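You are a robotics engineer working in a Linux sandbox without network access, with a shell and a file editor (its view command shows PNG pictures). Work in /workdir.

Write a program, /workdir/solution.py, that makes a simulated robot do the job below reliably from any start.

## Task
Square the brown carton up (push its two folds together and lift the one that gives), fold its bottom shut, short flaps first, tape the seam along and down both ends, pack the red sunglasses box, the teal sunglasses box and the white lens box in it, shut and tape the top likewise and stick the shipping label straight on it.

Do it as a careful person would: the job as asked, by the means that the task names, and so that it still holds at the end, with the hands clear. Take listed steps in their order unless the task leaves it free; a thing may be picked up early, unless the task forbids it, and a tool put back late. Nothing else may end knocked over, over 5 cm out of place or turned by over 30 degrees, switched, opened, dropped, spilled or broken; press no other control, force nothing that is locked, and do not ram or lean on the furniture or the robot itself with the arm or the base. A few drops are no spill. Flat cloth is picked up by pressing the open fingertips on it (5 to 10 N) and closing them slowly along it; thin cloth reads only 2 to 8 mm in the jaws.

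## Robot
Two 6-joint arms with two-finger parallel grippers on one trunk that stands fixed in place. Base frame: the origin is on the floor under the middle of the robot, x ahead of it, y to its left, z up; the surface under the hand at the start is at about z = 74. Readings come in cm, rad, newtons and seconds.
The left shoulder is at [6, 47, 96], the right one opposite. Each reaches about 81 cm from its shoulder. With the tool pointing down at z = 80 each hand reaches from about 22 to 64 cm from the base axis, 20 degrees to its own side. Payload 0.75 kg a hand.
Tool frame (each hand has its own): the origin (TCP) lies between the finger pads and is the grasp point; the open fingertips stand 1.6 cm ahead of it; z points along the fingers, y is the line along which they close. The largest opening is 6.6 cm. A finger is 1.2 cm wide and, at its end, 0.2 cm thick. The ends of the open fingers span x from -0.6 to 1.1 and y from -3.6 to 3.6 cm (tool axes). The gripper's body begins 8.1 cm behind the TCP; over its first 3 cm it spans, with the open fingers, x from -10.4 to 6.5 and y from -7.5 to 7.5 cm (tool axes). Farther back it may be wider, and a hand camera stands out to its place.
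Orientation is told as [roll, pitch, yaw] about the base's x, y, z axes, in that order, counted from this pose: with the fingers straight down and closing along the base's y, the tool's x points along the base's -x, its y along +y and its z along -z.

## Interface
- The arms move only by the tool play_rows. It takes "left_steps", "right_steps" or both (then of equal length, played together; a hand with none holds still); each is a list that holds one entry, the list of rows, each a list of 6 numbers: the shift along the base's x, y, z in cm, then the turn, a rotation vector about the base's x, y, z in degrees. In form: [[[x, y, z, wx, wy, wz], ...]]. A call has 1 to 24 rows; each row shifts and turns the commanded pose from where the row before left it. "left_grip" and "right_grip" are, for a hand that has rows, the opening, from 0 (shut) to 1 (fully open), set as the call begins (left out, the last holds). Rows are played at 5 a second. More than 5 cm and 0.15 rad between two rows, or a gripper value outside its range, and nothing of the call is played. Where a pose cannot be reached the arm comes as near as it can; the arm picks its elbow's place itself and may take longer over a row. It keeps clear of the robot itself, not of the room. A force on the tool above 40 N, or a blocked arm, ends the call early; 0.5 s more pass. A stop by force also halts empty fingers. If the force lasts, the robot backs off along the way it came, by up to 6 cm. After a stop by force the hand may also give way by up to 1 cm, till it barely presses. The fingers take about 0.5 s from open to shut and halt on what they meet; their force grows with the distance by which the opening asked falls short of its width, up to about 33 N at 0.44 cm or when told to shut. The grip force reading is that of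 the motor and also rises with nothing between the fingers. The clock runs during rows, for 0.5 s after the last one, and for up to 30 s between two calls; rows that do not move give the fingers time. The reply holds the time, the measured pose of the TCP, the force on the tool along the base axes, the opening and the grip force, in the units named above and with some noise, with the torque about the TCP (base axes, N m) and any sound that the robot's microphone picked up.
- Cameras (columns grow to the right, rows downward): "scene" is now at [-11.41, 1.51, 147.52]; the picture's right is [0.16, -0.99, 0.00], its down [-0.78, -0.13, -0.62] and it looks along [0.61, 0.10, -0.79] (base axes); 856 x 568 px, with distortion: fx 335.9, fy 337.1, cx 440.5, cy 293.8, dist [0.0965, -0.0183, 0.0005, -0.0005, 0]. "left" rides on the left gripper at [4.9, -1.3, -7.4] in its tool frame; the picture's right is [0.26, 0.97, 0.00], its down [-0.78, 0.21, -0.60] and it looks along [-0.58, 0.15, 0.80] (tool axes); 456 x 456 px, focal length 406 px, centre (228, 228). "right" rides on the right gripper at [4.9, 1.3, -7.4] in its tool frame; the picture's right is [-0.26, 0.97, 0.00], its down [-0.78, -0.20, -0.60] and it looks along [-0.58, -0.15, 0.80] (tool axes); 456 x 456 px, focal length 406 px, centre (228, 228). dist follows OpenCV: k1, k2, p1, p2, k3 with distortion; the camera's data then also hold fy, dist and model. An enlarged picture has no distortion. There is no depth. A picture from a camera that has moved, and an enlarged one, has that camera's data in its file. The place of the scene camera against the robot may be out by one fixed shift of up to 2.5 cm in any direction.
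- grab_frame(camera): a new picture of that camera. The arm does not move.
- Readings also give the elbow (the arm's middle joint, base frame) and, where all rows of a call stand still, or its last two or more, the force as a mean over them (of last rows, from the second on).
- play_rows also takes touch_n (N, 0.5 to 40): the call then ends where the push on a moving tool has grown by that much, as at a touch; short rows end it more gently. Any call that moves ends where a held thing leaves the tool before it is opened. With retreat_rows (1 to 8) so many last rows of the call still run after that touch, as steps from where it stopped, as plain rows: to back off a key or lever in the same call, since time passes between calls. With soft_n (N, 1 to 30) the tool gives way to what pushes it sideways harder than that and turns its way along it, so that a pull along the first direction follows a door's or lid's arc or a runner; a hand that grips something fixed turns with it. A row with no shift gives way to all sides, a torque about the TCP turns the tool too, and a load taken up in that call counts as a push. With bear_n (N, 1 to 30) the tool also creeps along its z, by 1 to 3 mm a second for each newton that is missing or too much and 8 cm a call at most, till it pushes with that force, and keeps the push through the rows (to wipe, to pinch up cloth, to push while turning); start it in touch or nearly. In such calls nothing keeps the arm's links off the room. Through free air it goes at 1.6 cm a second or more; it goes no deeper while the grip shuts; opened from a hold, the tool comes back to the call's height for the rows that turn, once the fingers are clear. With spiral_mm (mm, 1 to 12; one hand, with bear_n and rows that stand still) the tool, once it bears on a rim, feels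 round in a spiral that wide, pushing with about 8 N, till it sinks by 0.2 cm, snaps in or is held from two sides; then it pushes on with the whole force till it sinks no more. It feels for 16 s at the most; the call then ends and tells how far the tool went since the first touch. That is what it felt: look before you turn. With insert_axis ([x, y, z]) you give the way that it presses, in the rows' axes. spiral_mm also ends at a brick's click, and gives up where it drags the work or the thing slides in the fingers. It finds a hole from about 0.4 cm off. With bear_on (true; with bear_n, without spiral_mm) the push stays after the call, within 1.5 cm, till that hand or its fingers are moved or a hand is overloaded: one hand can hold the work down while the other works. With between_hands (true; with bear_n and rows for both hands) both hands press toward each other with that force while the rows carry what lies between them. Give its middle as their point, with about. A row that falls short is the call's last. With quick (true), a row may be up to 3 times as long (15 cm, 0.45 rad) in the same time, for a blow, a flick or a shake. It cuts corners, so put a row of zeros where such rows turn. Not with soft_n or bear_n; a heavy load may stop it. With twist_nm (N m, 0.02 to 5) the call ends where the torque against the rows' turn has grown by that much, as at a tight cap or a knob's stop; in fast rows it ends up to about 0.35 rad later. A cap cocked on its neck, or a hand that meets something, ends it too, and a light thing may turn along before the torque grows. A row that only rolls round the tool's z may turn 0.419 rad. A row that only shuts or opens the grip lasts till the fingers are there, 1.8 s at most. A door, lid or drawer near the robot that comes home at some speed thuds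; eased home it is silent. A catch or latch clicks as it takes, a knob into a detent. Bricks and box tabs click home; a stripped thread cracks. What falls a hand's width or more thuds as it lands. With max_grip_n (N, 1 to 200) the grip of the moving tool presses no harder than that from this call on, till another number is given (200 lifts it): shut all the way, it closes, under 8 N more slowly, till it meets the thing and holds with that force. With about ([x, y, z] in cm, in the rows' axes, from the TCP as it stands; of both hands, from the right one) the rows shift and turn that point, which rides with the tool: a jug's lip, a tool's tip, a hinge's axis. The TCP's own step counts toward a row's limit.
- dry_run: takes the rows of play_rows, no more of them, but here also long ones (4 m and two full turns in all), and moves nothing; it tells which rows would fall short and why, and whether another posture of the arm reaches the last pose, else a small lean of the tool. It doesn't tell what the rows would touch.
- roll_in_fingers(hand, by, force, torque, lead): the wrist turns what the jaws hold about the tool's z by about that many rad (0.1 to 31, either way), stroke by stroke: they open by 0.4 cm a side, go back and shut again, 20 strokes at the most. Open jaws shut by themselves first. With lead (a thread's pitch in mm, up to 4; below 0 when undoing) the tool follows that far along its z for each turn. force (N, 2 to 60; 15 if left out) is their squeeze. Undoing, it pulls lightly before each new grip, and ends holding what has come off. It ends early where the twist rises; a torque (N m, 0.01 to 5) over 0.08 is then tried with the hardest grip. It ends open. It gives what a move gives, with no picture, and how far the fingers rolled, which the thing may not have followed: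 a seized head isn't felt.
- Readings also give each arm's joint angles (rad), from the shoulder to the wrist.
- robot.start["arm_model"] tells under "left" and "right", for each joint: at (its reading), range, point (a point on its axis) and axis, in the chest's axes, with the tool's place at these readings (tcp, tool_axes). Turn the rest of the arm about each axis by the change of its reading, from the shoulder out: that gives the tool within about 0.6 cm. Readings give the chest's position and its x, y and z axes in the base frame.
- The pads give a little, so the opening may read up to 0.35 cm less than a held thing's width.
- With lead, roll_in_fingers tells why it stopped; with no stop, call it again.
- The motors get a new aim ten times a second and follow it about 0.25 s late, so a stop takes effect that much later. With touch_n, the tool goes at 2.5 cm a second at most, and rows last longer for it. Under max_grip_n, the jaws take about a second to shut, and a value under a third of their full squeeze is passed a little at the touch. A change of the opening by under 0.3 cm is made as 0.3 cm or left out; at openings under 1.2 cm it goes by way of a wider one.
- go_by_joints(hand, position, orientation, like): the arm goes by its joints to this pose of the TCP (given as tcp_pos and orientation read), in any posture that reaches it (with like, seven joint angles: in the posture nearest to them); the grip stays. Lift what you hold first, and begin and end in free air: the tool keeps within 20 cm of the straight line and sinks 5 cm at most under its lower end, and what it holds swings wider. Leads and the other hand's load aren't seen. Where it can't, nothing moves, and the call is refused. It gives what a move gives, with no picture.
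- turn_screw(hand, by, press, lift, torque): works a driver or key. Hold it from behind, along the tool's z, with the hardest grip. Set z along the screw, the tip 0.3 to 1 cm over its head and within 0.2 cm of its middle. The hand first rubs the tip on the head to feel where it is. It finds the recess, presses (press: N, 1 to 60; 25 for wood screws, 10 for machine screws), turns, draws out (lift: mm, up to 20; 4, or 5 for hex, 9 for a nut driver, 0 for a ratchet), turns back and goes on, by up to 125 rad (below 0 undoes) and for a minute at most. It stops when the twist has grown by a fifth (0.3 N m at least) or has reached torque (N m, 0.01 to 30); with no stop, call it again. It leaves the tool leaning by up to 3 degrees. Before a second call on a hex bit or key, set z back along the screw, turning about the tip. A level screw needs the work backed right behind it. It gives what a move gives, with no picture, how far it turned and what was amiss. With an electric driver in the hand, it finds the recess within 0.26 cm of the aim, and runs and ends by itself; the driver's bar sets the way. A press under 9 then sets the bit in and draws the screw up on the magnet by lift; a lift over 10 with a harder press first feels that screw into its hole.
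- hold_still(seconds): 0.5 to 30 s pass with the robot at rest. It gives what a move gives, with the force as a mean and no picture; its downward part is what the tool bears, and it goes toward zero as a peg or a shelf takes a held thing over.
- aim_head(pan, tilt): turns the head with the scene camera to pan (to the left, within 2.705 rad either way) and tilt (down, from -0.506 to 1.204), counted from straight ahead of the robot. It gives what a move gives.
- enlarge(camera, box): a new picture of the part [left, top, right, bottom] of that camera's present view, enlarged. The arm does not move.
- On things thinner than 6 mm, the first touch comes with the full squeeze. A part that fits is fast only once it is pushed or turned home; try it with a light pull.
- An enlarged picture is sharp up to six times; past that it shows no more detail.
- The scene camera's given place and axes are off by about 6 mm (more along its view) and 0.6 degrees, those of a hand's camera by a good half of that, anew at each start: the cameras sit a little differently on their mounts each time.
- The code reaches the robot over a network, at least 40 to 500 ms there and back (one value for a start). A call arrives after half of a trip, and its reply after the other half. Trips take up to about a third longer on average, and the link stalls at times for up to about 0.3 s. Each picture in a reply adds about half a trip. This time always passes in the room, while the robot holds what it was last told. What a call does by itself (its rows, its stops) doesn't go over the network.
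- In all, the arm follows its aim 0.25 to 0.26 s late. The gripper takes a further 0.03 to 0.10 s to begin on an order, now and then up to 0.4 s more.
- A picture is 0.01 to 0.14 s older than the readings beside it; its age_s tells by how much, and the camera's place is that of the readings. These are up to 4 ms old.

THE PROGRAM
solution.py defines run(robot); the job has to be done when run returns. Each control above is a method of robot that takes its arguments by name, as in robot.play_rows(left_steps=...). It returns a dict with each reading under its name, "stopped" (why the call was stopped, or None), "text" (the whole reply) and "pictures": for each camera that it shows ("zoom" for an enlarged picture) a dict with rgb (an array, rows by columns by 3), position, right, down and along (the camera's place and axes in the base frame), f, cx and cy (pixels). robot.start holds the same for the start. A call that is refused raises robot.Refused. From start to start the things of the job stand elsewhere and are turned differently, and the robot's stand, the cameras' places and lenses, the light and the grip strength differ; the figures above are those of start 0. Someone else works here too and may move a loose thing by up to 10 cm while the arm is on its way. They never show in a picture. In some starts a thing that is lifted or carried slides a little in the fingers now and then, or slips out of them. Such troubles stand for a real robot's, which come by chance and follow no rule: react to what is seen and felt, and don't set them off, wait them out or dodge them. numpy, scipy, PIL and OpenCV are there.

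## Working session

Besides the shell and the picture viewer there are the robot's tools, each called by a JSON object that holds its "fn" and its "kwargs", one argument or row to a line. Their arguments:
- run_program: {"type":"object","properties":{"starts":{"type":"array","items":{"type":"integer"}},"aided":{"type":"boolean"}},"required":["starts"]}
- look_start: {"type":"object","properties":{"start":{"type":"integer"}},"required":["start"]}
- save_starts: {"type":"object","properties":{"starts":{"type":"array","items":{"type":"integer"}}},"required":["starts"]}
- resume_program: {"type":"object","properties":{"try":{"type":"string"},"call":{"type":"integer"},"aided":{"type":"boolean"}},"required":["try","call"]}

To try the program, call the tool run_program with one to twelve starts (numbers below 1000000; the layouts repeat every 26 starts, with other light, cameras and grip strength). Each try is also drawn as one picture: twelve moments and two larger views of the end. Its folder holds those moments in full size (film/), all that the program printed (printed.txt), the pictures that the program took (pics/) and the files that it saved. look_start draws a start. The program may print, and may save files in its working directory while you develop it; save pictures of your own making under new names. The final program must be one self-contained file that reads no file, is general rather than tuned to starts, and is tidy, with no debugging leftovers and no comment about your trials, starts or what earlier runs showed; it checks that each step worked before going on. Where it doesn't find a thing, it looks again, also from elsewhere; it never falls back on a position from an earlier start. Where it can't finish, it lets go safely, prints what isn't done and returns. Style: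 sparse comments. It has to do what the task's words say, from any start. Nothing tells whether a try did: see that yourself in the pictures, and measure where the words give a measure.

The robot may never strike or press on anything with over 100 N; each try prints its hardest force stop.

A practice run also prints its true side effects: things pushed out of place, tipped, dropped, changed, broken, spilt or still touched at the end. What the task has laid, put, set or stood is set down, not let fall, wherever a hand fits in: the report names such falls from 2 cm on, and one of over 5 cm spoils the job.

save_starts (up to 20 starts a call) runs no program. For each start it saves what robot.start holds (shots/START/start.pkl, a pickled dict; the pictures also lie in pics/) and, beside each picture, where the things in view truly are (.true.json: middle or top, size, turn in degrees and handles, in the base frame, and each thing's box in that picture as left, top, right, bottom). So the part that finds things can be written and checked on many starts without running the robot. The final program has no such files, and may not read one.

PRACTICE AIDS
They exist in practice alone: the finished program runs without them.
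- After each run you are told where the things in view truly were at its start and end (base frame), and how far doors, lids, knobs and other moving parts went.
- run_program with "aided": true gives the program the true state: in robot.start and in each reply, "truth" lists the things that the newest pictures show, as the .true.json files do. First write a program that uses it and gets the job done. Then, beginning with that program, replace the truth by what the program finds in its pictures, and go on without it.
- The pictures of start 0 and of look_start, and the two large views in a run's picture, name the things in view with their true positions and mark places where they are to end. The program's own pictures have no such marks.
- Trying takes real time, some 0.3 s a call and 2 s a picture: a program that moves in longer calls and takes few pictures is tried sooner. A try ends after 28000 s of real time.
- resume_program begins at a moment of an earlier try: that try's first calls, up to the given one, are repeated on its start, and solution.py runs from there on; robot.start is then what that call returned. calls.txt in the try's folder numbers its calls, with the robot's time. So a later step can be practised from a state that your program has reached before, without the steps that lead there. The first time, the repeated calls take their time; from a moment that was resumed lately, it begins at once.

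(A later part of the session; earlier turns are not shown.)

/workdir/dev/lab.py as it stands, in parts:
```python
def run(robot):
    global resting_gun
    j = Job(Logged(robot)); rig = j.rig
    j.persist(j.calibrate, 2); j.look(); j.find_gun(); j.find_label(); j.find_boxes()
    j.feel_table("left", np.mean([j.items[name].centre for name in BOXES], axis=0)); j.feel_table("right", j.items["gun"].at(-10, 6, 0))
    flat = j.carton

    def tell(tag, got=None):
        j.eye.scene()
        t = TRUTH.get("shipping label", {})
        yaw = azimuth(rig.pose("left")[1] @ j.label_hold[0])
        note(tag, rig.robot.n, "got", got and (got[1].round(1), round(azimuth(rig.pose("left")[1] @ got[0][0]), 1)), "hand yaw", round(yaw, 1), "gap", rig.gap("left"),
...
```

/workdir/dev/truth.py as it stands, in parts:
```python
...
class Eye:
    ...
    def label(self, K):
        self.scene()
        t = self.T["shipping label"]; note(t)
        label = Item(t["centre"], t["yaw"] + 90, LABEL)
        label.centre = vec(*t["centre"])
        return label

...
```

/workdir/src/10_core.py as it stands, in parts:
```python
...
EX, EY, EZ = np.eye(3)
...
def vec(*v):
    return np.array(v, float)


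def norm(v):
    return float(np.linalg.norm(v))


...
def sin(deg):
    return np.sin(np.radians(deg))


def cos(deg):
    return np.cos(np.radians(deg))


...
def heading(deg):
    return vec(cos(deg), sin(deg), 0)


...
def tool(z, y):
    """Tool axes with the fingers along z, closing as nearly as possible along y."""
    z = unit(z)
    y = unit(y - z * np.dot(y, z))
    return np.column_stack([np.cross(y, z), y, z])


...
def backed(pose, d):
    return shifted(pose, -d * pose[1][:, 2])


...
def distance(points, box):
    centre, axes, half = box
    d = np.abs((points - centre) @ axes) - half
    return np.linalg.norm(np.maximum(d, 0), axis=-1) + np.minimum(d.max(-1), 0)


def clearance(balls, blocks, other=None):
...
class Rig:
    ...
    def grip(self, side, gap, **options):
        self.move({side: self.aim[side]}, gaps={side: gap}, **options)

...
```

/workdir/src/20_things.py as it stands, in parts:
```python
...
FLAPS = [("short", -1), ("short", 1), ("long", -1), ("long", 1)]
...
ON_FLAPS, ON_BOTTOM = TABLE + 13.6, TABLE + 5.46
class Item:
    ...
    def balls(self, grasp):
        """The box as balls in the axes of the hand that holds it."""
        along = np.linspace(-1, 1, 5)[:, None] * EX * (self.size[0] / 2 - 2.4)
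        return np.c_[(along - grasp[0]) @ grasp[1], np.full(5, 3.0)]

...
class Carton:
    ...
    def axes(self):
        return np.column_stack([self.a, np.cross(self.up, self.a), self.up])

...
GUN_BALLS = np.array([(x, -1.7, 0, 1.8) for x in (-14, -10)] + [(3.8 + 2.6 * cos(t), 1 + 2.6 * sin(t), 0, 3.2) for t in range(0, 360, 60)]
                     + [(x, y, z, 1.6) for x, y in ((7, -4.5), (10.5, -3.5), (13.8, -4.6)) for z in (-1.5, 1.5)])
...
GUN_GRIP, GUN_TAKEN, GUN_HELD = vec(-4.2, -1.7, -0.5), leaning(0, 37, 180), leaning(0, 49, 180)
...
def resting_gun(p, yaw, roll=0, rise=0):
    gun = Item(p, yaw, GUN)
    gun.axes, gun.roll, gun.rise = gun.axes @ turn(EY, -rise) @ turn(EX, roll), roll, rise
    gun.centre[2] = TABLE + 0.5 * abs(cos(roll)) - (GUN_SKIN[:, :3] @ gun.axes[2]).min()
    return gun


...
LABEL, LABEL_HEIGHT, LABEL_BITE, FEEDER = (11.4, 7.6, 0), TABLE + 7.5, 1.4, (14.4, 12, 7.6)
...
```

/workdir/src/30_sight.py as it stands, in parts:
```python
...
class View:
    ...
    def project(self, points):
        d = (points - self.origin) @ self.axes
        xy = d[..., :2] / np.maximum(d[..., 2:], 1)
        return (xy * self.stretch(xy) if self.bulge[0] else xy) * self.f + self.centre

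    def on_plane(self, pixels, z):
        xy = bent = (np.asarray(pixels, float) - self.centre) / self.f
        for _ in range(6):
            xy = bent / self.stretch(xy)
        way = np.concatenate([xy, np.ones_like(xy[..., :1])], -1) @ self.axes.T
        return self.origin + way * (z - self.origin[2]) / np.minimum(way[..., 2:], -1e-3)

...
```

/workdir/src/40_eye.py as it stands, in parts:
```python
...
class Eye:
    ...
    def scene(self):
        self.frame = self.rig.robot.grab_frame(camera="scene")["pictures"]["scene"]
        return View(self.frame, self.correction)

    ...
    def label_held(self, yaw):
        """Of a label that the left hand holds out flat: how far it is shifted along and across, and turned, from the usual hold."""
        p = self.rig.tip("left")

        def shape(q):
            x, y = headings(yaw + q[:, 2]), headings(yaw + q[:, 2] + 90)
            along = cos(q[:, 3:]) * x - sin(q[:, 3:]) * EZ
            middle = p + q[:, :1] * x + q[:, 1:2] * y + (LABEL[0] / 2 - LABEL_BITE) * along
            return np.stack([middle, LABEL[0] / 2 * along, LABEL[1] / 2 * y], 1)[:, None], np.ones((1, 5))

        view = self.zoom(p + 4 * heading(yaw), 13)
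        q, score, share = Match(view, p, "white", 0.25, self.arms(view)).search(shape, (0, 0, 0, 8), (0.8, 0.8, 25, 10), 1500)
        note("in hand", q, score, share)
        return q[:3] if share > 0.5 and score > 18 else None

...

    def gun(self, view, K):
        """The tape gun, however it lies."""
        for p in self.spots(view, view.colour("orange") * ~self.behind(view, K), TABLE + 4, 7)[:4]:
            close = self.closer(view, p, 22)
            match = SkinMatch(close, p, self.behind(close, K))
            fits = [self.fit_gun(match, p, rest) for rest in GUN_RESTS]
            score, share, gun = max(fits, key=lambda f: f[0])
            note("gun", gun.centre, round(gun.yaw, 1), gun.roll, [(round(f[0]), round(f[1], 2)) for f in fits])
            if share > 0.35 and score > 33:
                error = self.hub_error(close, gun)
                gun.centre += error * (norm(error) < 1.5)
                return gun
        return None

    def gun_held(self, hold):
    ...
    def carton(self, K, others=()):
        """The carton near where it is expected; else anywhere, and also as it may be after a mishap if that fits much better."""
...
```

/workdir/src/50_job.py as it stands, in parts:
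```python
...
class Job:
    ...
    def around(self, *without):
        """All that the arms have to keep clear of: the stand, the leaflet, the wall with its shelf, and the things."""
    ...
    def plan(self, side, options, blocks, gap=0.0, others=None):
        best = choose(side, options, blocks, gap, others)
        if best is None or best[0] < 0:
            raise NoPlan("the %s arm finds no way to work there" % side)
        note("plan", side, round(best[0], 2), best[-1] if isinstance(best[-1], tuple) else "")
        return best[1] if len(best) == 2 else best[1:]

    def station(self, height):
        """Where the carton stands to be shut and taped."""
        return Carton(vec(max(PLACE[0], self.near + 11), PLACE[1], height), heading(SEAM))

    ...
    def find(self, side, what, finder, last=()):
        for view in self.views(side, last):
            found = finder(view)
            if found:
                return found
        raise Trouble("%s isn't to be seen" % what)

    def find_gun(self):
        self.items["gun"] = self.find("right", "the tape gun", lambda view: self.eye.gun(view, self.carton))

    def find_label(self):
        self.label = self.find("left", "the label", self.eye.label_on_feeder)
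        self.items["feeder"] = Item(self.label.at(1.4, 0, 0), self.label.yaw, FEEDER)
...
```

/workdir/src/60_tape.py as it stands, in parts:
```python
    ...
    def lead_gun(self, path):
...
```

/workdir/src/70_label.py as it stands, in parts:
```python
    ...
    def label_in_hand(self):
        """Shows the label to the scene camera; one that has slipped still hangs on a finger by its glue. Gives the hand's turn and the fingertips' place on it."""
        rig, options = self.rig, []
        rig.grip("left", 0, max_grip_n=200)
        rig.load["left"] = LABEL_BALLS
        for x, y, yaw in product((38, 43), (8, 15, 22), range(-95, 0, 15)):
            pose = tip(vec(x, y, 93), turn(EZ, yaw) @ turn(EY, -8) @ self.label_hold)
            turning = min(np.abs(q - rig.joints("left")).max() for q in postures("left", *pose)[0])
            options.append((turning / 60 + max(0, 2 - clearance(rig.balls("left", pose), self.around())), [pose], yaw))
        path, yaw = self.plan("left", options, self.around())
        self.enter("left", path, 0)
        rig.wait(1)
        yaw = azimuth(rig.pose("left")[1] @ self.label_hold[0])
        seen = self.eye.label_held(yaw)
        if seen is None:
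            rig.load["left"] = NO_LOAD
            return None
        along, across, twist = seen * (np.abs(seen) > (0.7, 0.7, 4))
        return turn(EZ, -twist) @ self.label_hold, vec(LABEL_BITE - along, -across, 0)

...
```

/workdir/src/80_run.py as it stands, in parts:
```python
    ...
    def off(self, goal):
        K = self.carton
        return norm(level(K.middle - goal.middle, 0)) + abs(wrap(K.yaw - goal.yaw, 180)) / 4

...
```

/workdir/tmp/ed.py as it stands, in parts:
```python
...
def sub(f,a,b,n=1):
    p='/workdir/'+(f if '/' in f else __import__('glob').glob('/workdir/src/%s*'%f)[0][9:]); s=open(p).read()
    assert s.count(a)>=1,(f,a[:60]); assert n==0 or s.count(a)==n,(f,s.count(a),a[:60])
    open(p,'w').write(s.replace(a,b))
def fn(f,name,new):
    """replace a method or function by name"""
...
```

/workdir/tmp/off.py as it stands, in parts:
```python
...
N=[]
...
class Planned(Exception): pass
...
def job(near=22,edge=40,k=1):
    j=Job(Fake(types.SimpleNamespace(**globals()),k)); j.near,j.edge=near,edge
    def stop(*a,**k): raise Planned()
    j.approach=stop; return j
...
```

```bash
cd /workdir && cp src/60_tape.py /tmp/60_trail.py && python3 - <<'EOF'
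exec(open('/workdir/tmp/ed.py').read())
fn('60','flip_gun','''
    def flip_gun(self, home):
        """Lifts a gun that lies on its hub, rolls it past its edge, and sets its head down so that it sinks onto the other side."""
        gun, blocks, options = self.items["gun"], self.around("gun"), []
        for share, yaw, k, roll, rise in product((0, 0.7), range(-90, 91, 30), (1, -1), (50, 70), (-15, -30, -45)):
            way = [resting_gun(gun.centre + t * share * (home.centre - gun.centre), gun.yaw + t * yaw, k * (180 + t * (roll - 180)), t * rise) for t in np.linspace(0, 1, 5)]
            room = min(distance(g.centre + GUN_BALLS[:, :3] @ g.axes.T, b).min() for g in way[2:] for b in blocks) - 3
            for q in (1, -1) if room > 0 else ():
                taken, held = ((GUN_GRIP * (1, 1, -1), gun.axes.T @ tool(sin(lean) * gun.axes[:, 0] - cos(lean) * EZ, q * gun.axes[:, 1])) for lean in (37, 49))
                path = [gun.held(taken, 9), gun.held(taken)] + [g.held(held, z) for g, z in zip(way, (10, 10, 9, 7, 2.5))]
                cost = 1 - share + abs(yaw) / 150 + roll / 20 - rise / 25 + max(0, 3 - room) / 2
                options.append((cost, path + [backed(path[-1], 7)], (share, yaw, k, roll, rise, q)))
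        self.lead_gun(self.plan("right", options, blocks, 5.0)[0])
''')
EOF
cat tmp/g6.py; cat > tmp/g7.py <<'EOF'
exec(open('/workdir/tmp/off.py').read())
def stop(*a,**k): raise Planned()
j=job(22,40); j.carton=j.station(ON_BOTTOM); j.carton.flaps=dict.fromkeys(FLAPS,90.); j.lead_gun=stop
home=resting_gun(vec(47,-55,0),5)
for p in ((45,-55),(56,-48),(55,-62)):
    out=[]
    for yaw in range(-150,181,30):
        j.items={'gun':resting_gun(vec(*p,0),yaw,180)}; N.clear(); t=time.time()
        try: j.flip_gun(home)
        except Planned: out.append('%d:%s'%(yaw,N[-1][2:]))
        except NoWay: out.append('%d:-'%yaw)
    print(p,round(time.time()-t,1),' '.join(out))
EOF
python3 tmp/g7.py
```

```text
exec(open('/workdir/tmp/off.py').read())
j=from_mark('103_start15',997); j.lead_gun=lambda p:None
print(j.gun_place[0].centre,j.gun_place[0].yaw,j.near,j.edge)
for p in ((57,-46),(45,-50),(62,-60),(55,-35)):
    out=[]
    for yaw in range(-180,180,45):
        j.items['gun']=resting_gun(vec(*p,0),yaw,180); N.clear(); t=time.time()
        try: j.fetch_gun(); out.append('%.1f%s'%(N[-1][2],str(N[-1][3]).replace(' ','')))
        except NoPlan: out.append('--')
    print(p,*out, round(time.time()-t,1))
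(45, -55) 1.5 -150:(1.06, (0.7, 60, -1, 50, -15, 1)) -120:(1.97, (0.7, 90, 1, 50, -15, 1)) -90:(2.0, (0.7, 60, 1, 50, -15, 1)) -60:(2.0, (0.7, 30, 1, 50, -15, 1)) -30:(1.94, (0.7, 0, 1, 50, -15, 1)) 0:(0.93, (0.7, 30, -1, 50, -15, 1)) 30:(2.0, (0.7, 0, -1, 50, -30, -1)) 60:(2.0, (0.7, 0, 1, 50, -30, 1)) 90:(2.0, (0.7, 0, 1, 50, -30, 1)) 120:(1.73, (0.7, -30, 1, 50, -30, 1)) 150:(0.08, (0.7, -60, 1, 50, -15, 1)) 180:-
(56, -48) 1.6 -150:- -120:- -90:(1.41, (0.7, 30, -1, 50, -15, 1)) -60:(1.72, (0.7, 0, -1, 50, -15, 1)) -30:(0.83, (0.7, -30, -1, 50, -15, 1)) 0:(0.17, (0.7, -90, -1, 50, -30, -1)) 30:(1.98, (0.7, 30, 1, 50, -15, 1)) 60:(1.98, (0.7, 0, 1, 50, -15, 1)) 90:(1.89, (0.7, -30, 1, 50, -15, 1)) 120:- 150:- 180:-
(55, -62) 1.9 -150:- -120:- -90:(1.98, (0.7, 60, 1, 50, -15, 1)) -60:(2.0, (0.7, 30, 1, 50, -15, 1)) -30:(1.28, (0.7, 0, 1, 50, -15, 1)) 0:(1.32, (0, 0, -1, 50, -15, 1)) 30:(1.88, (0.7, 30, 1, 50, -15, 1)) 60:(1.88, (0.7, 0, 1, 50, -15, 1)) 90:(0.65, (0.7, 0, 1, 50, -15, 1)) 120:- 150:- 180:-
```

```bash
cd /workdir && grep -E "^(21[3-9]|22[0-9]|23[01]) " runs/104_start10/log.txt | cut -c1-110; python3 tmp/pp.py 3 420 104.10:216 104.10:r220 104.10:r224 104.10:r226 104.10:r228 104.10:r230
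```

```text
213 play_  L d[0. 0. 0.] tip[ 26.9  52.2 105.7] F[ 0.  0. -1.] g0.0 
214 play_  R d[-12.   19.   16.5] tip[ 27.3 -51.5 106.7] F[ 3. -1.  2.] g6.6 
215 go_by {'hand': 'right'} R d[0 0 0] tip[ 26.6 -51.1 106.1] F[ 2. -1.  1.] g6.6 
216 grab_ {'camera': 'scene'} 
217 enlar {'camera': 'scene'} 
218 enlar {'camera': 'scene'} 
219 play_  R d[15.4 -4.3 -2.1] tip[ 41.6 -54.2 104.3] F[-2.  3. -1.] g6.6 
220 grab_ {'camera': 'right'} 
221 play_  R d[-0.  21.9 -0.2] tip[ 42.1 -32.8 103.3] F[ 4. -1.  1.] g6.6 
222 grab_ {'camera': 'right'} 
223 play_  R d[ 10.  -10.8  -4. ] tip[ 51.5 -44.   99.5] F[-3. -1. -1.] g6.6 
224 play_  R d[  8.9 -11.6   2. ] tip[ 60.7 -56.3 101.5] F[-5.  1. -1.] g6.6 
225 play_  R d[ 0.6 -0.9  0.4] tip[ 61.3 -57.3 101.9] F[-5. -0. -2.] g6.6 
226 grab_ {'camera': 'right'} 
227 play_  R d[ 0.7  9.2 -2. ] tip[ 62.6 -48.   98.1] F[5. 0. 1.] g6.6 
228 play_  R d[0.1 8.8 1.2] tip[ 62.8 -38.8  99.1] F[7. 0. 0.] g6.6 
229 play_  R d[-0.3  4.7  1.6] tip[ 62.7 -33.9 100.8] F[ 3. -1. -1.] g6.6 
230 go_by {'hand': 'right'} R d[0 0 0] tip[ 62.7 -33.9 100.9] F[ 2.  0. -1.] g6.6 
231 grab_ {'camera': 'right'} 
```

View /workdir/tmp/m.png

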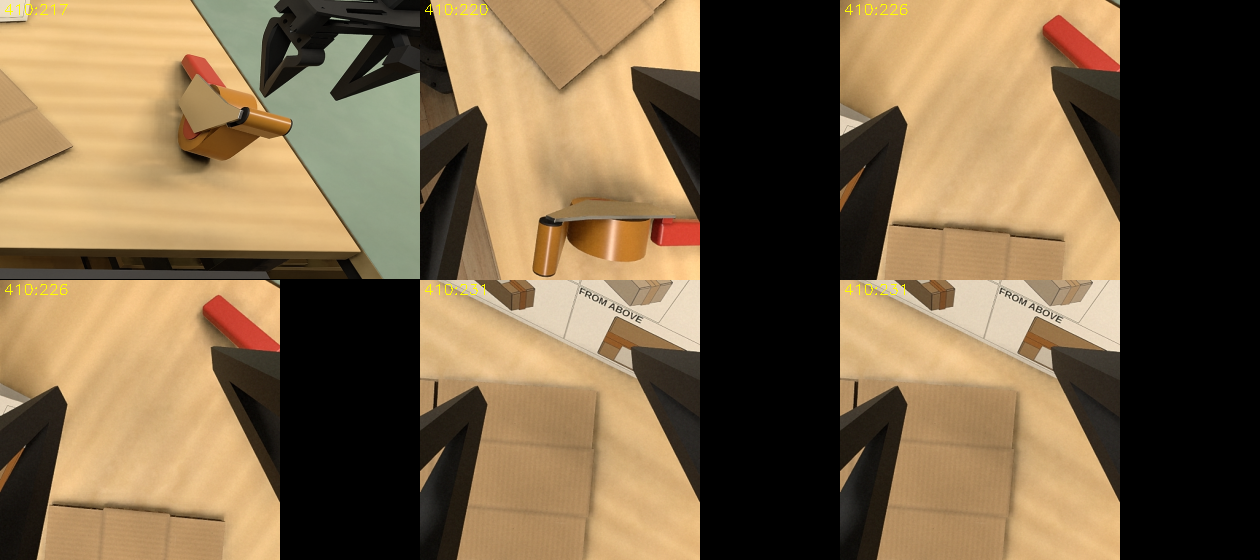

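```bash
cd /workdir && python3 tmp/pp.py 4 300 104.1:120 104.3:132 104.10:130 104.15:127 104.23:137 104.16:124 104.16:r115 104.16:l112; grep -E "^(11[0-9]|12[0-4]) " runs/104_start16/log.txt | cut -c1-130
```

```text
110 play_ {'left_grip': 0.53} L d[0. 0. 0.] tip[55.6  5.9 96. ] F[-1.  2.  0.] g3.5 
111 play_  L d[ -7.3   2.2 -12.1] tip[48.4  9.  84. ] F[-0. -0. -0.] g3.5 
112 play_  L d[-1.8 -1.2  0.8] tip[47.3  8.3 85. ] F[ 1. -1.  1.] g3.5 
113 play_  L d[-1.8 -3.9  2.5] tip[45.9  4.1 87.8] F[ 0. -1.  0.] g3.5 
114 play_  L d[ 1.   0.2 -8. ] tip[46.5  4.5 79.7] F[-1.  2.  2.] g3.5 
115 play_  L d[ 0.2 -0.5  0.8] tip[46.7  4.  80.2] F[-1.  3.  1.] g3.5 
116 play_  L d[ 4.  0. -0.] tip[50.6  3.9 80.5] F[-2.  2.  1.] g3.5 
117 play_  L d[0.1 0.1 0. ] tip[50.8  4.  80.5] F[-0.  1.  2.] g3.5 
118 play_ {'left_grip': 0.0, 'max_grip_n': 200} L d[ 0. -0. -0.] tip[50.8  4.  80.5] F[-4.  4.  5.] g0.4 
119 play_  L d[-4.3  0.2  2.2] tip[47.1  4.7 80.2] F[-1.  1.  1.] g0.0 STOP stopped in row 9 (left hand): the held thing left the 
120 play_  L d[-4.4 -0.9 10.3] tip[43.   3.8 89.1] F[ 2. -3. -2.] g0.0 
121 play_ {'left_grip': 0.0, 'max_grip_n': 200} L d[ 0. -0. -0.] tip[43.   3.8 89.1] F[ 1. -2. -1.] g0.0 
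122 play_  L d[-4.7  4.6  0.6] tip[38.6  8.  93. ] F[1. 0. 1.] g0.0 
123 go_by {'hand': 'left'} L d[0 0 0] tip[38.3  8.4 91.7] F[0. 0. 2.] g0.0 
124 hold_ {'seconds': 1} L d[0 0 0] tip[38.3  8.4 91.6] F[1. 1. 1.] g0.0 R d[0 0 0] tip[ 26.7 -52.1 106. ] F[0. 0. 1.] g0.0 
```

View /workdir/tmp/m.png

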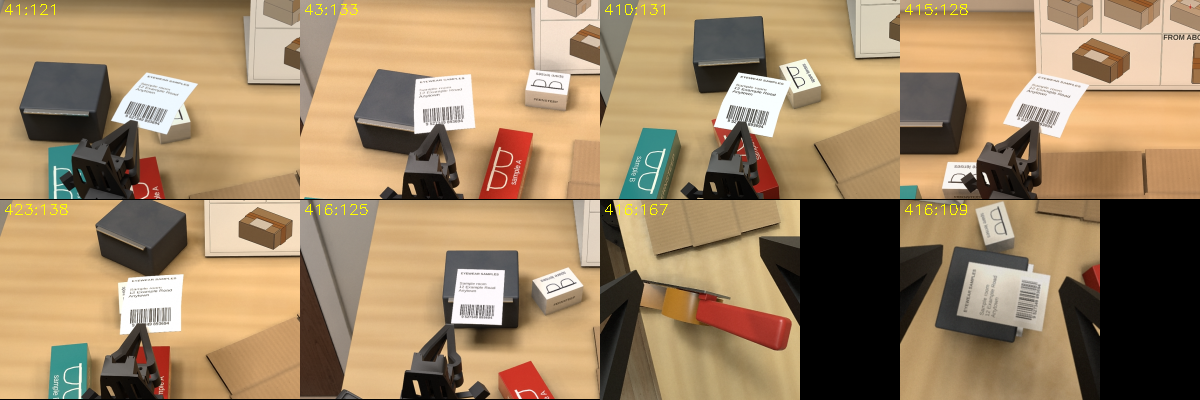

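```bash
cd /workdir && python3 - <<'EOF'
exec(open('/workdir/tmp/ed.py').read())
sub('40','(0, 0, 0, 8), (0.8, 0.8, 25, 10), 1500)','(0, 0, 0, 8), (0.8, 0.8, 25, 2), 1500)')
sub('40','if share > 0.5 and score > 18 else None','if share > 0.6 and score > 10 else None')
sub('70','''        rig, options = self.rig, []
        rig.grip("left", 0, max_grip_n=200)
''','''        rig, view, options = self.rig, self.eye.scene(), []
        rig.grip("left", 0, max_grip_n=200)
''')
sub('70','''            options.append((turning / 60 + max(0, 2 - clearance(rig.balls("left", pose), self.around())), [pose], yaw))
''','''            behind = view.on_plane(view.project(vec(x, y, 93) + 4 * heading(yaw)), LABEL_HEIGHT)
            crowding = max(0, 2 - clearance(rig.balls("left", pose), self.around())) + max(0, 13 - norm(behind - self.label.centre)) / 4
            options.append((turning / 60 + crowding, [pose], yaw))
''')
sub('40','''    def gun(self, view, K):
        """The tape gun, however it lies."""''','''    def gun(self, view, K, doubtful):
        """The tape gun, however it lies. Places that are worth another look are added to the list."""''')
sub('40','''                gun.centre += error * (norm(error) < 1.5)
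                return gun
''','''                gun.centre += error * (norm(error) < 1.5)
                return gun
            doubtful += [gun.centre] * int(score > 10)
''')
fn('50','find_gun','''
    def find_gun(self):
        doubtful = []
        self.items["gun"] = self.find("right", "the tape gun", lambda view: self.eye.gun(view, self.carton, doubtful), doubtful)
''')
EOF
grep -n "def search" -A26 src/30_sight.py; grep -n "eye.gun(" src/*.py; grep -n "LABEL_BITE" src/20*.py; cat b.sh; cat final.py; cat dev/main.py
```

```text
185:    def search(self, shape, guess, spread, samples=2500):
186-        """The best row near the guess, its score and the share of its edges that was found. Flaps don't shut by themselves."""
187-        dice, guess, spread = np.random.default_rng(0), vec(*guess), vec(*spread)
188-        n, step = len(guess), vec(1, 1, 4, 5, 8, 8, 8, 8)[:len(guess)] * (spread > 0)
189-
190-        def rate(q, level):
191-            doubt = np.log1p((((q - guess) / (spread + 1e-9)) ** 2)).sum(1) + np.maximum(q - guess - 12, 0)[:, 4:].sum(1)
192-            return np.concatenate([self.score(shape, q[i:i + 150], level)[0] for i in range(0, len(q), 150)]) - 1.5 * doubt
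193-
194-        def improve(q, level, size, count):
195-            trials = q[:, None] + size * step * dice.normal(size=(len(q), count, n)) * (dice.random((len(q), count, n)) < 0.5)
196-            trials[:, 0] = q
197-            return trials[np.arange(len(q)), rate(trials.reshape(-1, n), level).reshape(len(q), -1).argmax(1)]
198-
199-        def sweep(q, level):
200-            for i in np.flatnonzero(spread[4:]) + 4:
201-                trials = np.repeat(q[:, None], 27, 1)
202-                trials[:, 1:, i] = np.arange(-20, 106, 5)
203-                q = trials[np.arange(len(q)), rate(trials.reshape(-1, n), level).reshape(len(q), -1).argmax(1)]
204-            return q
205-
206-        def best(q, level, count):
207-            kept = []
208-            for row in q[np.argsort(-rate(q, level))[:200]]:
209-                if len(kept) < count and all((np.abs(row - k) > 1.2 * step + 1e-6).any() for k in kept):
210-                    kept.append(row)
211-            return np.array(kept)
src/50_job.py:119:        self.items["gun"] = self.find("right", "the tape gun", lambda view: self.eye.gun(view, self.carton, doubtful), doubtful)
248:LABEL, LABEL_HEIGHT, LABEL_BITE, FEEDER = (11.4, 7.6, 0), TABLE + 7.5, 1.4, (14.4, 12, 7.6)
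#!/bin/bash
# b.sh [-r run mark] files...
cd /workdir
if [ "$1" = "-r" ]; then f=$(ls -d runs/$2*|tail -1)/mark_$3.pkl; shift 3; fi
cat src/[0-9]*.py $@ > solution.py
if [ -n "$f" ]; then echo "STATE = '$(base64 -w0 $f)'" >> solution.py; python3 -c "import pickle;print('resume','$f'.split('/')[1],pickle.load(open('$f','rb'))['n'])"; fi
python3 -m py_compile solution.py
"""Builds the final solution.py: src without the logging lines."""
import ast, glob, re
s = "".join(open(f).read() for f in sorted(glob.glob('/workdir/src/[0-9]*.py'))) + open('/workdir/dev/main.py').read()
L = [l for l in s.split('\n') if not re.match(r'\s*(note|mark|self\.eye\.show|self\.show)\(', l)]
s = '\n'.join(L)
ast.parse(s)
assert not re.search(r'\b(note|mark|show)\(', s)
open('/workdir/solution.py', 'w').write(s)
print(len(L), 'lines')


def run(robot):
    undone = Job(robot).work()
    print("Not done: " + "; ".join(undone) if undone else "The carton is packed, taped and labelled.")
```

```bash
cd /workdir && ./b.sh dev/log.py && rm -rf /tmp/src_105 && cp -r src /tmp/src_105
```

```text
(no output)
```

{"fn": "run_program", "kwargs": {
  "starts": [25,26,27,29,34,36,41,42,45,47,49,54]
}}

```text
start 25: the program crashed; ended at 3199 s after 1482 calls; force stops 0; side effects: none; picture: runs/105_start25/film.png
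truly, at the start (base frame, cm): brown carton middle [42.0, -9.6, 74.2], turned -71.0 degrees; red sunglasses box middle [37.5, 14.4, 76.1], turned -4.0 degrees; brown carton inside top [37.7, -11.0, 82.8], turned -71.0 degrees; teal sunglasses box middle [43.6, 32.4, 76.1], turned -134.0 degrees; white lens box middle [58.4, 13.3, 76.0], turned 109.0 degrees; shipping label middle [63.4, 28.1, 81.5], turned -77.0 degrees; brown carton left bottom flap middle [32.3, -9.1, 74.9], turned to 0.0 degrees (shut 90.0, open 0.0); brown carton front bottom flap middle [33.1, -12.6, 74.2], turned to 0.0 degrees (shut 90.0, open 0.0); brown carton left wall middle [40.8, -6.2, 74.9], turned to 2.0 degrees (shut 90.0, open 0.0); brown carton back bottom flap middle [38.5, -28.7, 75.2], turned to 0.0 degrees (shut 90.0, open 0.0); brown carton left top flap middle [49.4, -3.4, 74.9], turned to 0.0 degrees (shut 90.0, open 0.0); brown carton back wall middle [47.4, -25.7, 75.2], turned to 178.0 degrees (shut 90.0, open 0.0); brown carton front top flap middle [50.9, -6.6, 74.2], turned to 0.0 degrees (shut 90.0, open 0.0); brown carton back top flap middle [56.3, -22.6, 75.2], turned to 0.0 degrees (shut 90.0, open 0.0); label feeder middle [66.0, 28.7, 77.7], turned -77.0 degrees
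truly, at the end (base frame, cm): brown carton middle [44.3, -8.4, 79.2], turned -37.0 degrees; shipping label middle [37.0, -17.4, 84.5], turned -126.0 degrees; brown carton left top flap middle [32.9, -10.7, 83.9], turned to 89.9 degrees (shut 90.0, open 0.0); brown carton back top flap middle [36.6, -19.0, 84.3], turned to 90.1 degrees (shut 90.0, open 0.0); brown carton front top flap middle [41.7, -11.9, 84.3], turned to 90.2 degrees (shut 90.0, open 0.0); brown carton back wall middle [34.0, -22.4, 79.2], turned to 90.7 degrees (shut 90.0, open 0.0); brown carton left wall middle [29.4, -8.1, 79.2], turned to 89.3 degrees (shut 90.0, open 0.0); brown carton right top flap middle [45.4, -20.2, 83.9], turned to 89.9 degrees (shut 90.0, open 0.0); brown carton right wall middle [48.9, -22.7, 79.2], turned to 89.3 degrees (shut 90.0, open 0.0); red tape gun middle [47.8, -47.2, 76.9], turned 16.0 degrees; carton leaflet middle [75.5, -22.4, 87.3], turned -88.0 degrees
truly, parts that move: brown carton left bottom flap turns from 90 (shut) to 0 (open) degrees: 0 at the start, -14.1 to 127.4 on the way, 89.7 at the end; brown carton front bottom flap turns from 90 (shut) to 0 (open) degrees: 0 at the start, -1.6 to 90.3 on the way, 90 at the end; brown carton left wall turns from 90 (shut) to 0 (open) degrees: 2 at the start, 2 to 128.5 on the way, 89.3 at the end; brown carton back bottom flap turns from 90 (shut) to 0 (open) degrees: 0 at the start, -10.9 to 90.3 on the way, 90 at the end; brown carton left top flap turns from 90 (shut) to 0 (open) degrees: 0 at the start, -1.5 to 124.6 on the way, 89.9 at the end; brown carton back wall turns from 90 (shut) to 0 (open) degrees: 178 at the start, 51.5 to 178 on the way, 90.7 at the end; brown carton front top flap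 turns from 90 (shut) to 0 (open) degrees: 0 at the start, -4.3 to 90.3 on the way, 90.2 at the end; brown carton back top flap turns from 90 (shut) to 0 (open) degrees: 0 at the start, -3.3 to 90.3 on the way, 90.1 at the end
tape: the seam runs out of reach
tape: the seam runs out of reach
Traceback (most recent call last):
  File "solution.py", line 2701, in run
    print("UNDONE", j.work(), "cpu", round(time.process_time()))
                    ~~~~~~^^
  File "solution.py", line 2587, in work
    self.persist(step, rounds)
    ~~~~~~~~~~~~^^^^^^^^^^^^^^
  File "solution.py", line 2699, in staged
    return persist(step, rounds)
  File "solution.py", line 2563, in persist
    if step():
       ~~~~^^
  File "solution.py", line 2522, in stick
    self.undone += ["stick the label on straight"] * (abs(wrap(label.yaw - K.yaw, 90)) > 8)
                   ~~~~~~~~~~~~~~~~~~~~~~~~~~~~~~~~^~~~~~~~~~~~~~~~~~~~~~~~~~~~~~~~~~~~~~~~
TypeError: can't multiply sequence by non-int of type 'numpy.bool'

start 26: the program crashed; ended at 2209 s after 1042 calls; force stops 0; side effects: none; picture: runs/105_start26/film.png
truly, at the start (base frame, cm): brown carton middle [41.3, -1.8, 74.2], turned -74.0 degrees; red sunglasses box middle [32.8, 24.5, 76.1], turned -107.0 degrees; brown carton inside top [37.0, -3.0, 82.8], turned -74.0 degrees; teal sunglasses box middle [43.3, 33.3, 76.1], turned 93.0 degrees; white lens box middle [50.0, 18.2, 76.0], turned 160.0 degrees; shipping label middle [62.6, 30.6, 81.5], turned -75.0 degrees; brown carton left bottom flap middle [31.7, -0.9, 74.9], turned to 0.0 degrees (shut 90.0, open 0.0); brown carton front bottom flap middle [32.3, -4.4, 74.2], turned to 0.0 degrees (shut 90.0, open 0.0); brown carton left wall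 middle [40.3, 1.6, 74.9], turned to 2.0 degrees (shut 90.0, open 0.0); brown carton back bottom flap middle [36.9, -20.7, 75.2], turned to 0.0 degrees (shut 90.0, open 0.0); brown carton left top flap middle [48.9, 4.1, 74.9], turned to 0.0 degrees (shut 90.0, open 0.0); brown carton front top flap middle [50.3, 0.8, 74.2], turned to 0.0 degrees (shut 90.0, open 0.0); brown carton back wall middle [46.0, -18.1, 75.2], turned to 178.0 degrees (shut 90.0, open 0.0); label feeder middle [65.1, 31.3, 77.7], turned -75.0 degrees; brown carton back top flap middle [55.0, -15.5, 75.2], turned to 0.0 degrees (shut 90.0, open 0.0); red tape gun middle [45.9, -36.7, 76.9], turned 2.0 degrees
truly, at the end (base frame, cm): brown carton middle [43.7, -6.9, 79.2], turned -36.0 degrees; teal sunglasses box middle [32.6, -15.8, 76.8], turned 146.0 degrees; shipping label middle [36.8, -16.3, 84.5], turned -125.0 degrees; brown carton back top flap middle [36.2, -17.6, 84.3], turned to 90.1 degrees (shut 90.0, open 0.0); brown carton left top flap middle [32.3, -9.3, 83.9], turned to 89.9 degrees (shut 90.0, open 0.0); brown carton front top flap middle [41.2, -10.4, 84.3], turned to 90.2 degrees (shut 90.0, open 0.0); brown carton back wall middle [33.7, -21.1, 79.2], turned to 90.6 degrees (shut 90.0, open 0.0); brown carton right top flap middle [45.0, -18.6, 83.9], turned to 89.9 degrees (shut 90.0, open 0.0); brown carton left wall middle [28.8, -6.8, 79.2], turned to 89.4 degrees (shut 90.0, open 0.0); brown carton right wall middle [48.6, -21.1, 79.2], turned to 89.4 degrees (shut 90.0, open 0.0); red tape gun middle [46.9, -37.9, 76.9], turned -9.0 degrees
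truly, parts that move: brown carton left bottom flap turns from 90 (shut) to 0 (open) degrees: 0 at the start, -14.2 to 126.7 on the way, 89.7 at the end; brown carton front bottom flap turns from 90 (shut) to 0 (open) degrees: 0 at the start, 0 to 90.3 on the way, 90 at the end; brown carton left wall turns from 90 (shut) to 0 (open) degrees: 2 at the start, 2 to 131.2 on the way, 89.4 at the end; brown carton back bottom flap turns from 90 (shut) to 0 (open) degrees: 0 at the start, -12.3 to 90.3 on the way, 90 at the end; brown carton left top flap turns from 90 (shut) to 0 (open) degrees: 0 at the start, -2.8 to 124.5 on the way, 89.9 at the end; brown carton front top flap turns from 90 (shut) to 0 (open) degrees: 0 at the start, -5.5 to 90.3 on the way, 90.2 at the end; brown carton back wall turns from 90 (shut) to 0 (open) degrees: 178 at the start, 48.8 to 178 on the way, 90.6 at the end; brown carton back top flap turns from 90 (shut) to 0 (open) degrees: 0 at the start, -2.8 to 90.3 on the way, 90.1 at the end
Traceback (most recent call last):
  File "solution.py", line 2701, in run
    print("UNDONE", j.work(), "cpu", round(time.process_time()))
                    ~~~~~~^^
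  File "solution.py", line 2587, in work
    self.persist(step, rounds)
    ~~~~~~~~~~~~^^^^^^^^^^^^^^
  File "solution.py", line 2699, in staged
    return persist(step, rounds)
  File "solution.py", line 2563, in persist
    if step():
       ~~~~^^
  File "solution.py", line 2522, in stick
    self.undone += ["stick the label on straight"] * (abs(wrap(label.yaw - K.yaw, 90)) > 8)
                   ~~~~~~~~~~~~~~~~~~~~~~~~~~~~~~~~^~~~~~~~~~~~~~~~~~~~~~~~~~~~~~~~~~~~~~~~
TypeError: can't multiply sequence by non-int of type 'numpy.bool'

start 27: the program crashed; ended at 2675 s after 1251 calls; force stops 0; side effects: none; picture: runs/105_start27/film.png
truly, at the start (base frame, cm): red sunglasses box middle [41.1, 8.3, 76.1], turned 13.0 degrees; brown carton inside top [30.4, -13.4, 82.8], turned -76.0 degrees; teal sunglasses box middle [43.6, 19.9, 76.1], turned 9.0 degrees; white lens box middle [59.5, 5.6, 76.0], turned -164.0 degrees; shipping label middle [58.3, 22.5, 81.5], turned -93.0 degrees; brown carton left wall middle [33.9, -8.9, 74.9], turned to 2.0 degrees (shut 90.0, open 0.0); brown carton left bottom flap middle [25.1, -11.1, 74.9], turned to 0.0 degrees (shut 90.0, open 0.0); brown carton front bottom flap middle [25.6, -14.6, 74.2], turned to 0.0 degrees (shut 90.0, open 0.0); brown carton left top flap middle [42.6, -6.7, 74.9], turned to 0.0 degrees (shut 90.0, open 0.0); brown carton front top flap middle [43.8, -10.0, 74.2], turned to 0.0 degrees (shut 90.0, open 0.0); brown carton back wall middle [39.0, -28.8, 75.2], turned to 178.0 degrees (shut 90.0, open 0.0); brown carton back bottom flap middle [29.9, -31.1, 75.2], turned to 0.0 degrees (shut 90.0, open 0.0); brown carton back top flap middle [48.0, -26.4, 75.2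], turned to 0.0 degrees (shut 90.0, open 0.0); label feeder middle [60.9, 22.3, 77.7], turned -93.0 degrees
truly, at the end (base frame, cm): brown carton middle [42.1, -7.3, 79.2], turned -35.0 degrees; teal sunglasses box middle [31.1, -16.5, 76.8], turned -33.0 degrees; shipping label middle [33.9, -17.3, 84.5], turned -124.0 degrees; brown carton back top flap middle [34.7, -18.1, 84.3], turned to 89.9 degrees (shut 90.0, open 0.0); brown carton left top flap middle [30.8, -9.9, 83.9], turned to 89.9 degrees (shut 90.0, open 0.0); brown carton front top flap middle [39.6, -10.9, 84.3], turned to 90.2 degrees (shut 90.0, open 0.0); brown carton back wall middle [32.2, -21.6, 79.2], turned to 90.5 degrees (shut 90.0, open 0.0); brown carton left wall middle [27.2, -7.5, 79.2], turned to 89.5 degrees (shut 90.0, open 0.0); brown carton right top flap middle [43.6, -19.0, 83.9], turned to 89.9 degrees (shut 90.0, open 0.0); brown carton right wall middle [47.1, -21.5, 79.2], turned to 89.5 degrees (shut 90.0, open 0.0); red tape gun middle [46.5, -53.9, 76.9], turned 9.0 degrees
truly, parts that move: brown carton left wall turns from 90 (shut) to 0 (open) degrees: 2 at the start, 2 to 132.2 on the way, 89.5 at the end; brown carton left bottom flap turns from 90 (shut) to 0 (open) degrees: 0 at the start, -16.3 to 126.4 on the way, 89.7 at the end; brown carton front bottom flap turns from 90 (shut) to 0 (open) degrees: 0 at the start, 0 to 90.3 on the way, 90 at the end; brown carton left top flap turns from 90 (shut) to 0 (open) degrees: 0 at the start, -2 to 124.6 on the way, 89.9 at the end; brown carton front top flap turns from 90 (shut) to 0 (open) degrees: 0 at the start, -6 to 90.3 on the way, 90.2 at the end; brown carton back wall turns from 90 (shut) to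 0 (open) degrees: 178 at the start, 47.8 to 178 on the way, 90.5 at the end; brown carton back bottom flap turns from 90 (shut) to 0 (open) degrees: 0 at the start, -22.1 to 90.3 on the way, 90 at the end; brown carton back top flap turns from 90 (shut) to 0 (open) degrees: 0 at the start, -4.6 to 90.3 on the way, 89.9 at the end
Traceback (most recent call last):
  File "solution.py", line 2701, in run
    print("UNDONE", j.work(), "cpu", round(time.process_time()))
                    ~~~~~~^^
  File "solution.py", line 2587, in work
    self.persist(step, rounds)
    ~~~~~~~~~~~~^^^^^^^^^^^^^^
  File "solution.py", line 2699, in staged
    return persist(step, rounds)
  File "solution.py", line 2563, in persist
    if step():
       ~~~~^^
  File "solution.py", line 2522, in stick
    self.undone += ["stick the label on straight"] * (abs(wrap(label.yaw - K.yaw, 90)) > 8)
                   ~~~~~~~~~~~~~~~~~~~~~~~~~~~~~~~~^~~~~~~~~~~~~~~~~~~~~~~~~~~~~~~~~~~~~~~~
TypeError: can't multiply sequence by non-int of type 'numpy.bool'

start 29: the program crashed; ended at 2158 s after 1080 calls; force stops 0; side effects: none; picture: runs/105_start29/film.png
truly, at the start (base frame, cm): brown carton middle [36.1, -19.7, 74.2], turned -96.0 degrees; red sunglasses box middle [41.6, 1.4, 76.1], turned -11.0 degrees; brown carton inside top [31.7, -19.2, 82.8], turned -96.0 degrees; teal sunglasses box middle [32.8, 22.2, 76.1], turned 84.0 degrees; white lens box middle [60.5, -5.2, 76.0], turned 81.0 degrees; shipping label middle [50.1, 18.3, 81.5], turned -101.0 degrees; brown carton left bottom flap middle [27.6, -15.2, 74.9], turned to 0.0 degrees (shut 90.0, open 0.0); brown carton left wall middle [36.5, -16.2, 74.9], turned to 2.0 degrees (shut 90.0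, open 0.0); brown carton front bottom flap middle [26.8, -18.6, 74.2], turned to 0.0 degrees (shut 90.0, open 0.0); brown carton left top flap middle [45.4, -17.2, 74.9], turned to 0.0 degrees (shut 90.0, open 0.0); brown carton back bottom flap middle [24.9, -35.5, 75.2], turned to 0.0 degrees (shut 90.0, open 0.0); brown carton front top flap middle [45.4, -20.7, 74.2], turned to 0.0 degrees (shut 90.0, open 0.0); brown carton back wall middle [34.2, -36.6, 75.2], turned to 178.0 degrees (shut 90.0, open 0.0); label feeder middle [52.7, 17.8, 77.7], turned -101.0 degrees; brown carton back top flap middle [43.6, -37.6, 75.2], turned to 0.0 degrees (shut 90.0, open 0.0)
truly, at the end (base frame, cm): brown carton middle [43.2, -7.3, 79.2], turned -38.0 degrees; shipping label middle [34.6, -16.9, 84.5], turned -128.0 degrees; brown carton back top flap middle [35.2, -17.7, 84.3], turned to 90.0 degrees (shut 90.0, open 0.0); brown carton left top flap middle [31.7, -9.4, 83.9], turned to 89.9 degrees (shut 90.0, open 0.0); brown carton front top flap middle [40.5, -10.7, 84.3], turned to 90.2 degrees (shut 90.0, open 0.0); brown carton back wall middle [32.6, -21.1, 79.2], turned to 90.4 degrees (shut 90.0, open 0.0); brown carton left wall middle [28.2, -6.7, 79.2], turned to 89.6 degrees (shut 90.0, open 0.0); brown carton right top flap middle [44.1, -19.0, 83.9], turned to 89.9 degrees (shut 90.0, open 0.0); brown carton right wall middle [47.5, -21.7, 79.2], turned to 89.6 degrees (shut 90.0, open 0.0); label feeder middle [52.7, 17.8, 77.7], turned -101.0 degrees
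truly, parts that move: brown carton left bottom flap turns from 90 (shut) to 0 (open) degrees: 0 at the start, -14.7 to 125.3 on the way, 89.7 at the end; brown carton left wall turns from 90 (shut) to 0 (open) degrees: 2 at the start, 2 to 130 on the way, 89.6 at the end; brown carton front bottom flap turns from 90 (shut) to 0 (open) degrees: 0 at the start, 0 to 90.3 on the way, 90 at the end; brown carton left top flap turns from 90 (shut) to 0 (open) degrees: 0 at the start, -3.7 to 124.6 on the way, 89.9 at the end; brown carton back bottom flap turns from 90 (shut) to 0 (open) degrees: 0 at the start, -20.7 to 90.3 on the way, 90 at the end; brown carton front top flap turns from 90 (shut) to 0 (open) degrees: 0 at the start, -4.5 to 90.3 on the way, 90.2 at the end; brown carton back wall turns from 90 (shut) to 0 (open) degrees: 178 at the start, 50 to 178 on the way, 90.4 at the end; brown carton back top flap turns from 90 (shut) to 0 (open) degrees: 0 at the start, -2 to 90.3 on the way, 90 at the end
Traceback (most recent call last):
  File "solution.py", line 2701, in run
    print("UNDONE", j.work(), "cpu", round(time.process_time()))
                    ~~~~~~^^
  File "solution.py", line 2587, in work
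    self.persist(step, rounds)
    ~~~~~~~~~~~~^^^^^^^^^^^^^^
  File "solution.py", line 2699, in staged
    return persist(step, rounds)
  File "solution.py", line 2563, in persist
    if step():
       ~~~~^^
  File "solution.py", line 2522, in stick
    self.undone += ["stick the label on straight"] * (abs(wrap(label.yaw - K.yaw, 90)) > 8)
                   ~~~~~~~~~~~~~~~~~~~~~~~~~~~~~~~~^~~~~~~~~~~~~~~~~~~~~~~~~~~~~~~~~~~~~~~~
TypeError: can't multiply sequence by non-int of type 'numpy.bool'

start 34: the program crashed; ended at 3345 s after 1533 calls; force stops 0; side effects: none; picture: runs/105_start34/film.png
truly, at the start (base frame, cm): red sunglasses box middle [54.0, 15.4, 76.1], turned 93.0 degrees; brown carton inside top [30.2, -18.8, 82.8], turned -81.0 degrees; teal sunglasses box middle [35.2, 6.8, 76.1], turned -70.0 degrees; white lens box middle [50.8, 1.2, 76.0], turned -177.0 degrees; shipping label middle [63.0, 13.2, 81.5], turned -93.0 degrees; brown carton left bottom flap middle [25.1, -16.0, 74.9], turned to 0.0 degrees (shut 90.0, open 0.0); brown carton left wall middle [34.0, -14.6, 74.9], turned to 2.0 degrees (shut 90.0, open 0.0); brown carton front bottom flap middle [25.3, -19.6, 74.2], turned to 0.0 degrees (shut 90.0, open 0.0); brown carton left top flap middle [42.9, -13.1, 74.9], turned to 0.0 degrees (shut 90.0, open 0.0); brown carton front top flap middle [43.8, -16.5, 74.2], turned to 0.0 degrees (shut 90.0, open 0.0); brown carton back bottom flap middle [28.1, -36.3, 75.2], turned to 0.0 degrees (shut 90.0, open 0.0); brown carton back wall middle [37.3, -34.8, 75.2], turned to 178.0 degrees (shut 90.0, open 0.0); brown carton back top flap middle [46.6, -33.3, 75.2], turned to 0.0 degrees (shut 90.0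, open 0.0)
truly, at the end (base frame, cm): brown carton middle [43.2, -8.3, 79.2], turned -41.0 degrees; shipping label middle [34.2, -18.5, 84.5], turned -137.0 degrees; brown carton back top flap middle [34.7, -18.3, 84.3], turned to 90.2 degrees (shut 90.0, open 0.0); brown carton left top flap middle [31.6, -9.8, 83.9], turned to 89.9 degrees (shut 90.0, open 0.0); brown carton front top flap middle [40.4, -11.6, 84.3], turned to 90.2 degrees (shut 90.0, open 0.0); brown carton back wall middle [31.9, -21.5, 79.2], turned to 90.0 degrees (shut 90.0, open 0.0); brown carton right top flap middle [43.5, -20.1, 83.9], turned to 89.9 degrees (shut 90.0, open 0.0); brown carton left wall middle [28.3, -7.0, 79.2], turned to 90.0 degrees (shut 90.0, open 0.0); brown carton right wall middle [46.8, -22.9, 79.2], turned to 90.0 degrees (shut 90.0, open 0.0)
truly, parts that move: brown carton left bottom flap turns from 90 (shut) to 0 (open) degrees: 0 at the start, -15.9 to 126.7 on the way, 89.7 at the end; brown carton left wall turns from 90 (shut) to 0 (open) degrees: 2 at the start, 2 to 131 on the way, 90 at the end; brown carton front bottom flap turns from 90 (shut) to 0 (open) degrees: 0 at the start, -1.7 to 90.3 on the way, 90 at the end; brown carton left top flap turns from 90 (shut) to 0 (open) degrees: 0 at the start, -2.7 to 124.6 on the way, 89.9 at the end; brown carton front top flap turns from 90 (shut) to 0 (open) degrees: 0 at the start, -5.6 to 90.3 on the way, 90.2 at the end; brown carton back bottom flap turns from 90 (shut) to 0 (open) degrees: 0 at the start, -29.1 to 90.3 on the way, 90 at the end; brown carton back wall turns from 90 (shut) to 0 (open) degrees: 178 at the start, 49 to 178 on the way, 90 at the end; brown carton back top flap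 turns from 90 (shut) to 0 (open) degrees: 0 at the start, -0.7 to 90.3 on the way, 90.2 at the end
prepare: the white box isn't where it was
tape: stopped in row 16 (right hand): the held thing left the tool; the commanded pose is now the measured one
Traceback (most recent call last):
  File "solution.py", line 2701, in run
    print("UNDONE", j.work(), "cpu", round(time.process_time()))
                    ~~~~~~^^
  File "solution.py", line 2587, in work
    self.persist(step, rounds)
    ~~~~~~~~~~~~^^^^^^^^^^^^^^
  File "solution.py", line 2699, in staged
    return persist(step, rounds)
  File "solution.py", line 2563, in persist
    if step():
       ~~~~^^
  File "solution.py", line 2522, in stick
    self.undone += ["stick the label on straight"] * (abs(wrap(label.yaw - K.yaw, 90)) > 8)
                   ~~~~~~~~~~~~~~~~~~~~~~~~~~~~~~~~^~~~~~~~~~~~~~~~~~~~~~~~~~~~~~~~~~~~~~~~
TypeError: can't multiply sequence by non-int of type 'numpy.bool'

start 36: the program crashed; ended at 2329 s after 1154 calls; force stops 0; side effects: none; picture: runs/105_start36/film.png
truly, at the start (base frame, cm): brown carton middle [41.5, -16.8, 74.2], turned -64.0 degrees; red sunglasses box middle [39.6, 10.4, 76.1], turned 24.0 degrees; brown carton inside top [37.5, -18.7, 82.8], turned -64.0 degrees; teal sunglasses box middle [40.3, 24.4, 76.1], turned 176.0 degrees; white lens box middle [60.5, 2.2, 76.0], turned 22.0 degrees; shipping label middle [62.9, 14.1, 81.5], turned -83.0 degrees; brown carton left bottom flap middle [31.9, -17.5, 74.9], turned to 0.0 degrees (shut 90.0, open 0.0); brown carton left wall middle [40.0, -13.6, 74.9], turned to 2.0 degrees (shut 90.0, open 0.0); brown carton front bottom flap middle [33.1, -20.9, 74.2], turned to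 0.0 degrees (shut 90.0, open 0.0); brown carton left top flap middle [48.1, -9.7, 74.9], turned to 0.0 degrees (shut 90.0, open 0.0); brown carton front top flap middle [50.0, -12.7, 74.2], turned to 0.0 degrees (shut 90.0, open 0.0); brown carton back bottom flap middle [40.5, -36.2, 75.2], turned to 0.0 degrees (shut 90.0, open 0.0); brown carton back wall middle [48.9, -32.1, 75.2], turned to 178.0 degrees (shut 90.0, open 0.0); brown carton back top flap middle [57.4, -28.0, 75.2], turned to 0.0 degrees (shut 90.0, open 0.0); label feeder middle [65.5, 14.4, 77.7], turned -83.0 degrees; red tape gun middle [49.2, -54.7, 76.9], turned 16.0 degrees
truly, at the end (base frame, cm): brown carton middle [43.1, -7.7, 79.2], turned -40.0 degrees; shipping label middle [35.2, -16.6, 84.5], turned -129.0 degrees; brown carton back top flap middle [34.8, -17.8, 84.3], turned to 90.2 degrees (shut 90.0, open 0.0); brown carton left top flap middle [31.5, -9.4, 83.9], turned to 89.9 degrees (shut 90.0, open 0.0); brown carton front top flap middle [40.3, -11.0, 84.3], turned to 90.2 degrees (shut 90.0, open 0.0); brown carton back wall middle [32.0, -21.1, 79.2], turned to 90.3 degrees (shut 90.0, open 0.0); brown carton right top flap middle [43.6, -19.5, 83.9], turned to 89.9 degrees (shut 90.0, open 0.0); brown carton left wall middle [28.2, -6.6, 79.2], turned to 89.7 degrees (shut 90.0, open 0.0); brown carton right wall middle [46.9, -22.2, 79.2], turned to 89.7 degrees (shut 90.0, open 0.0)
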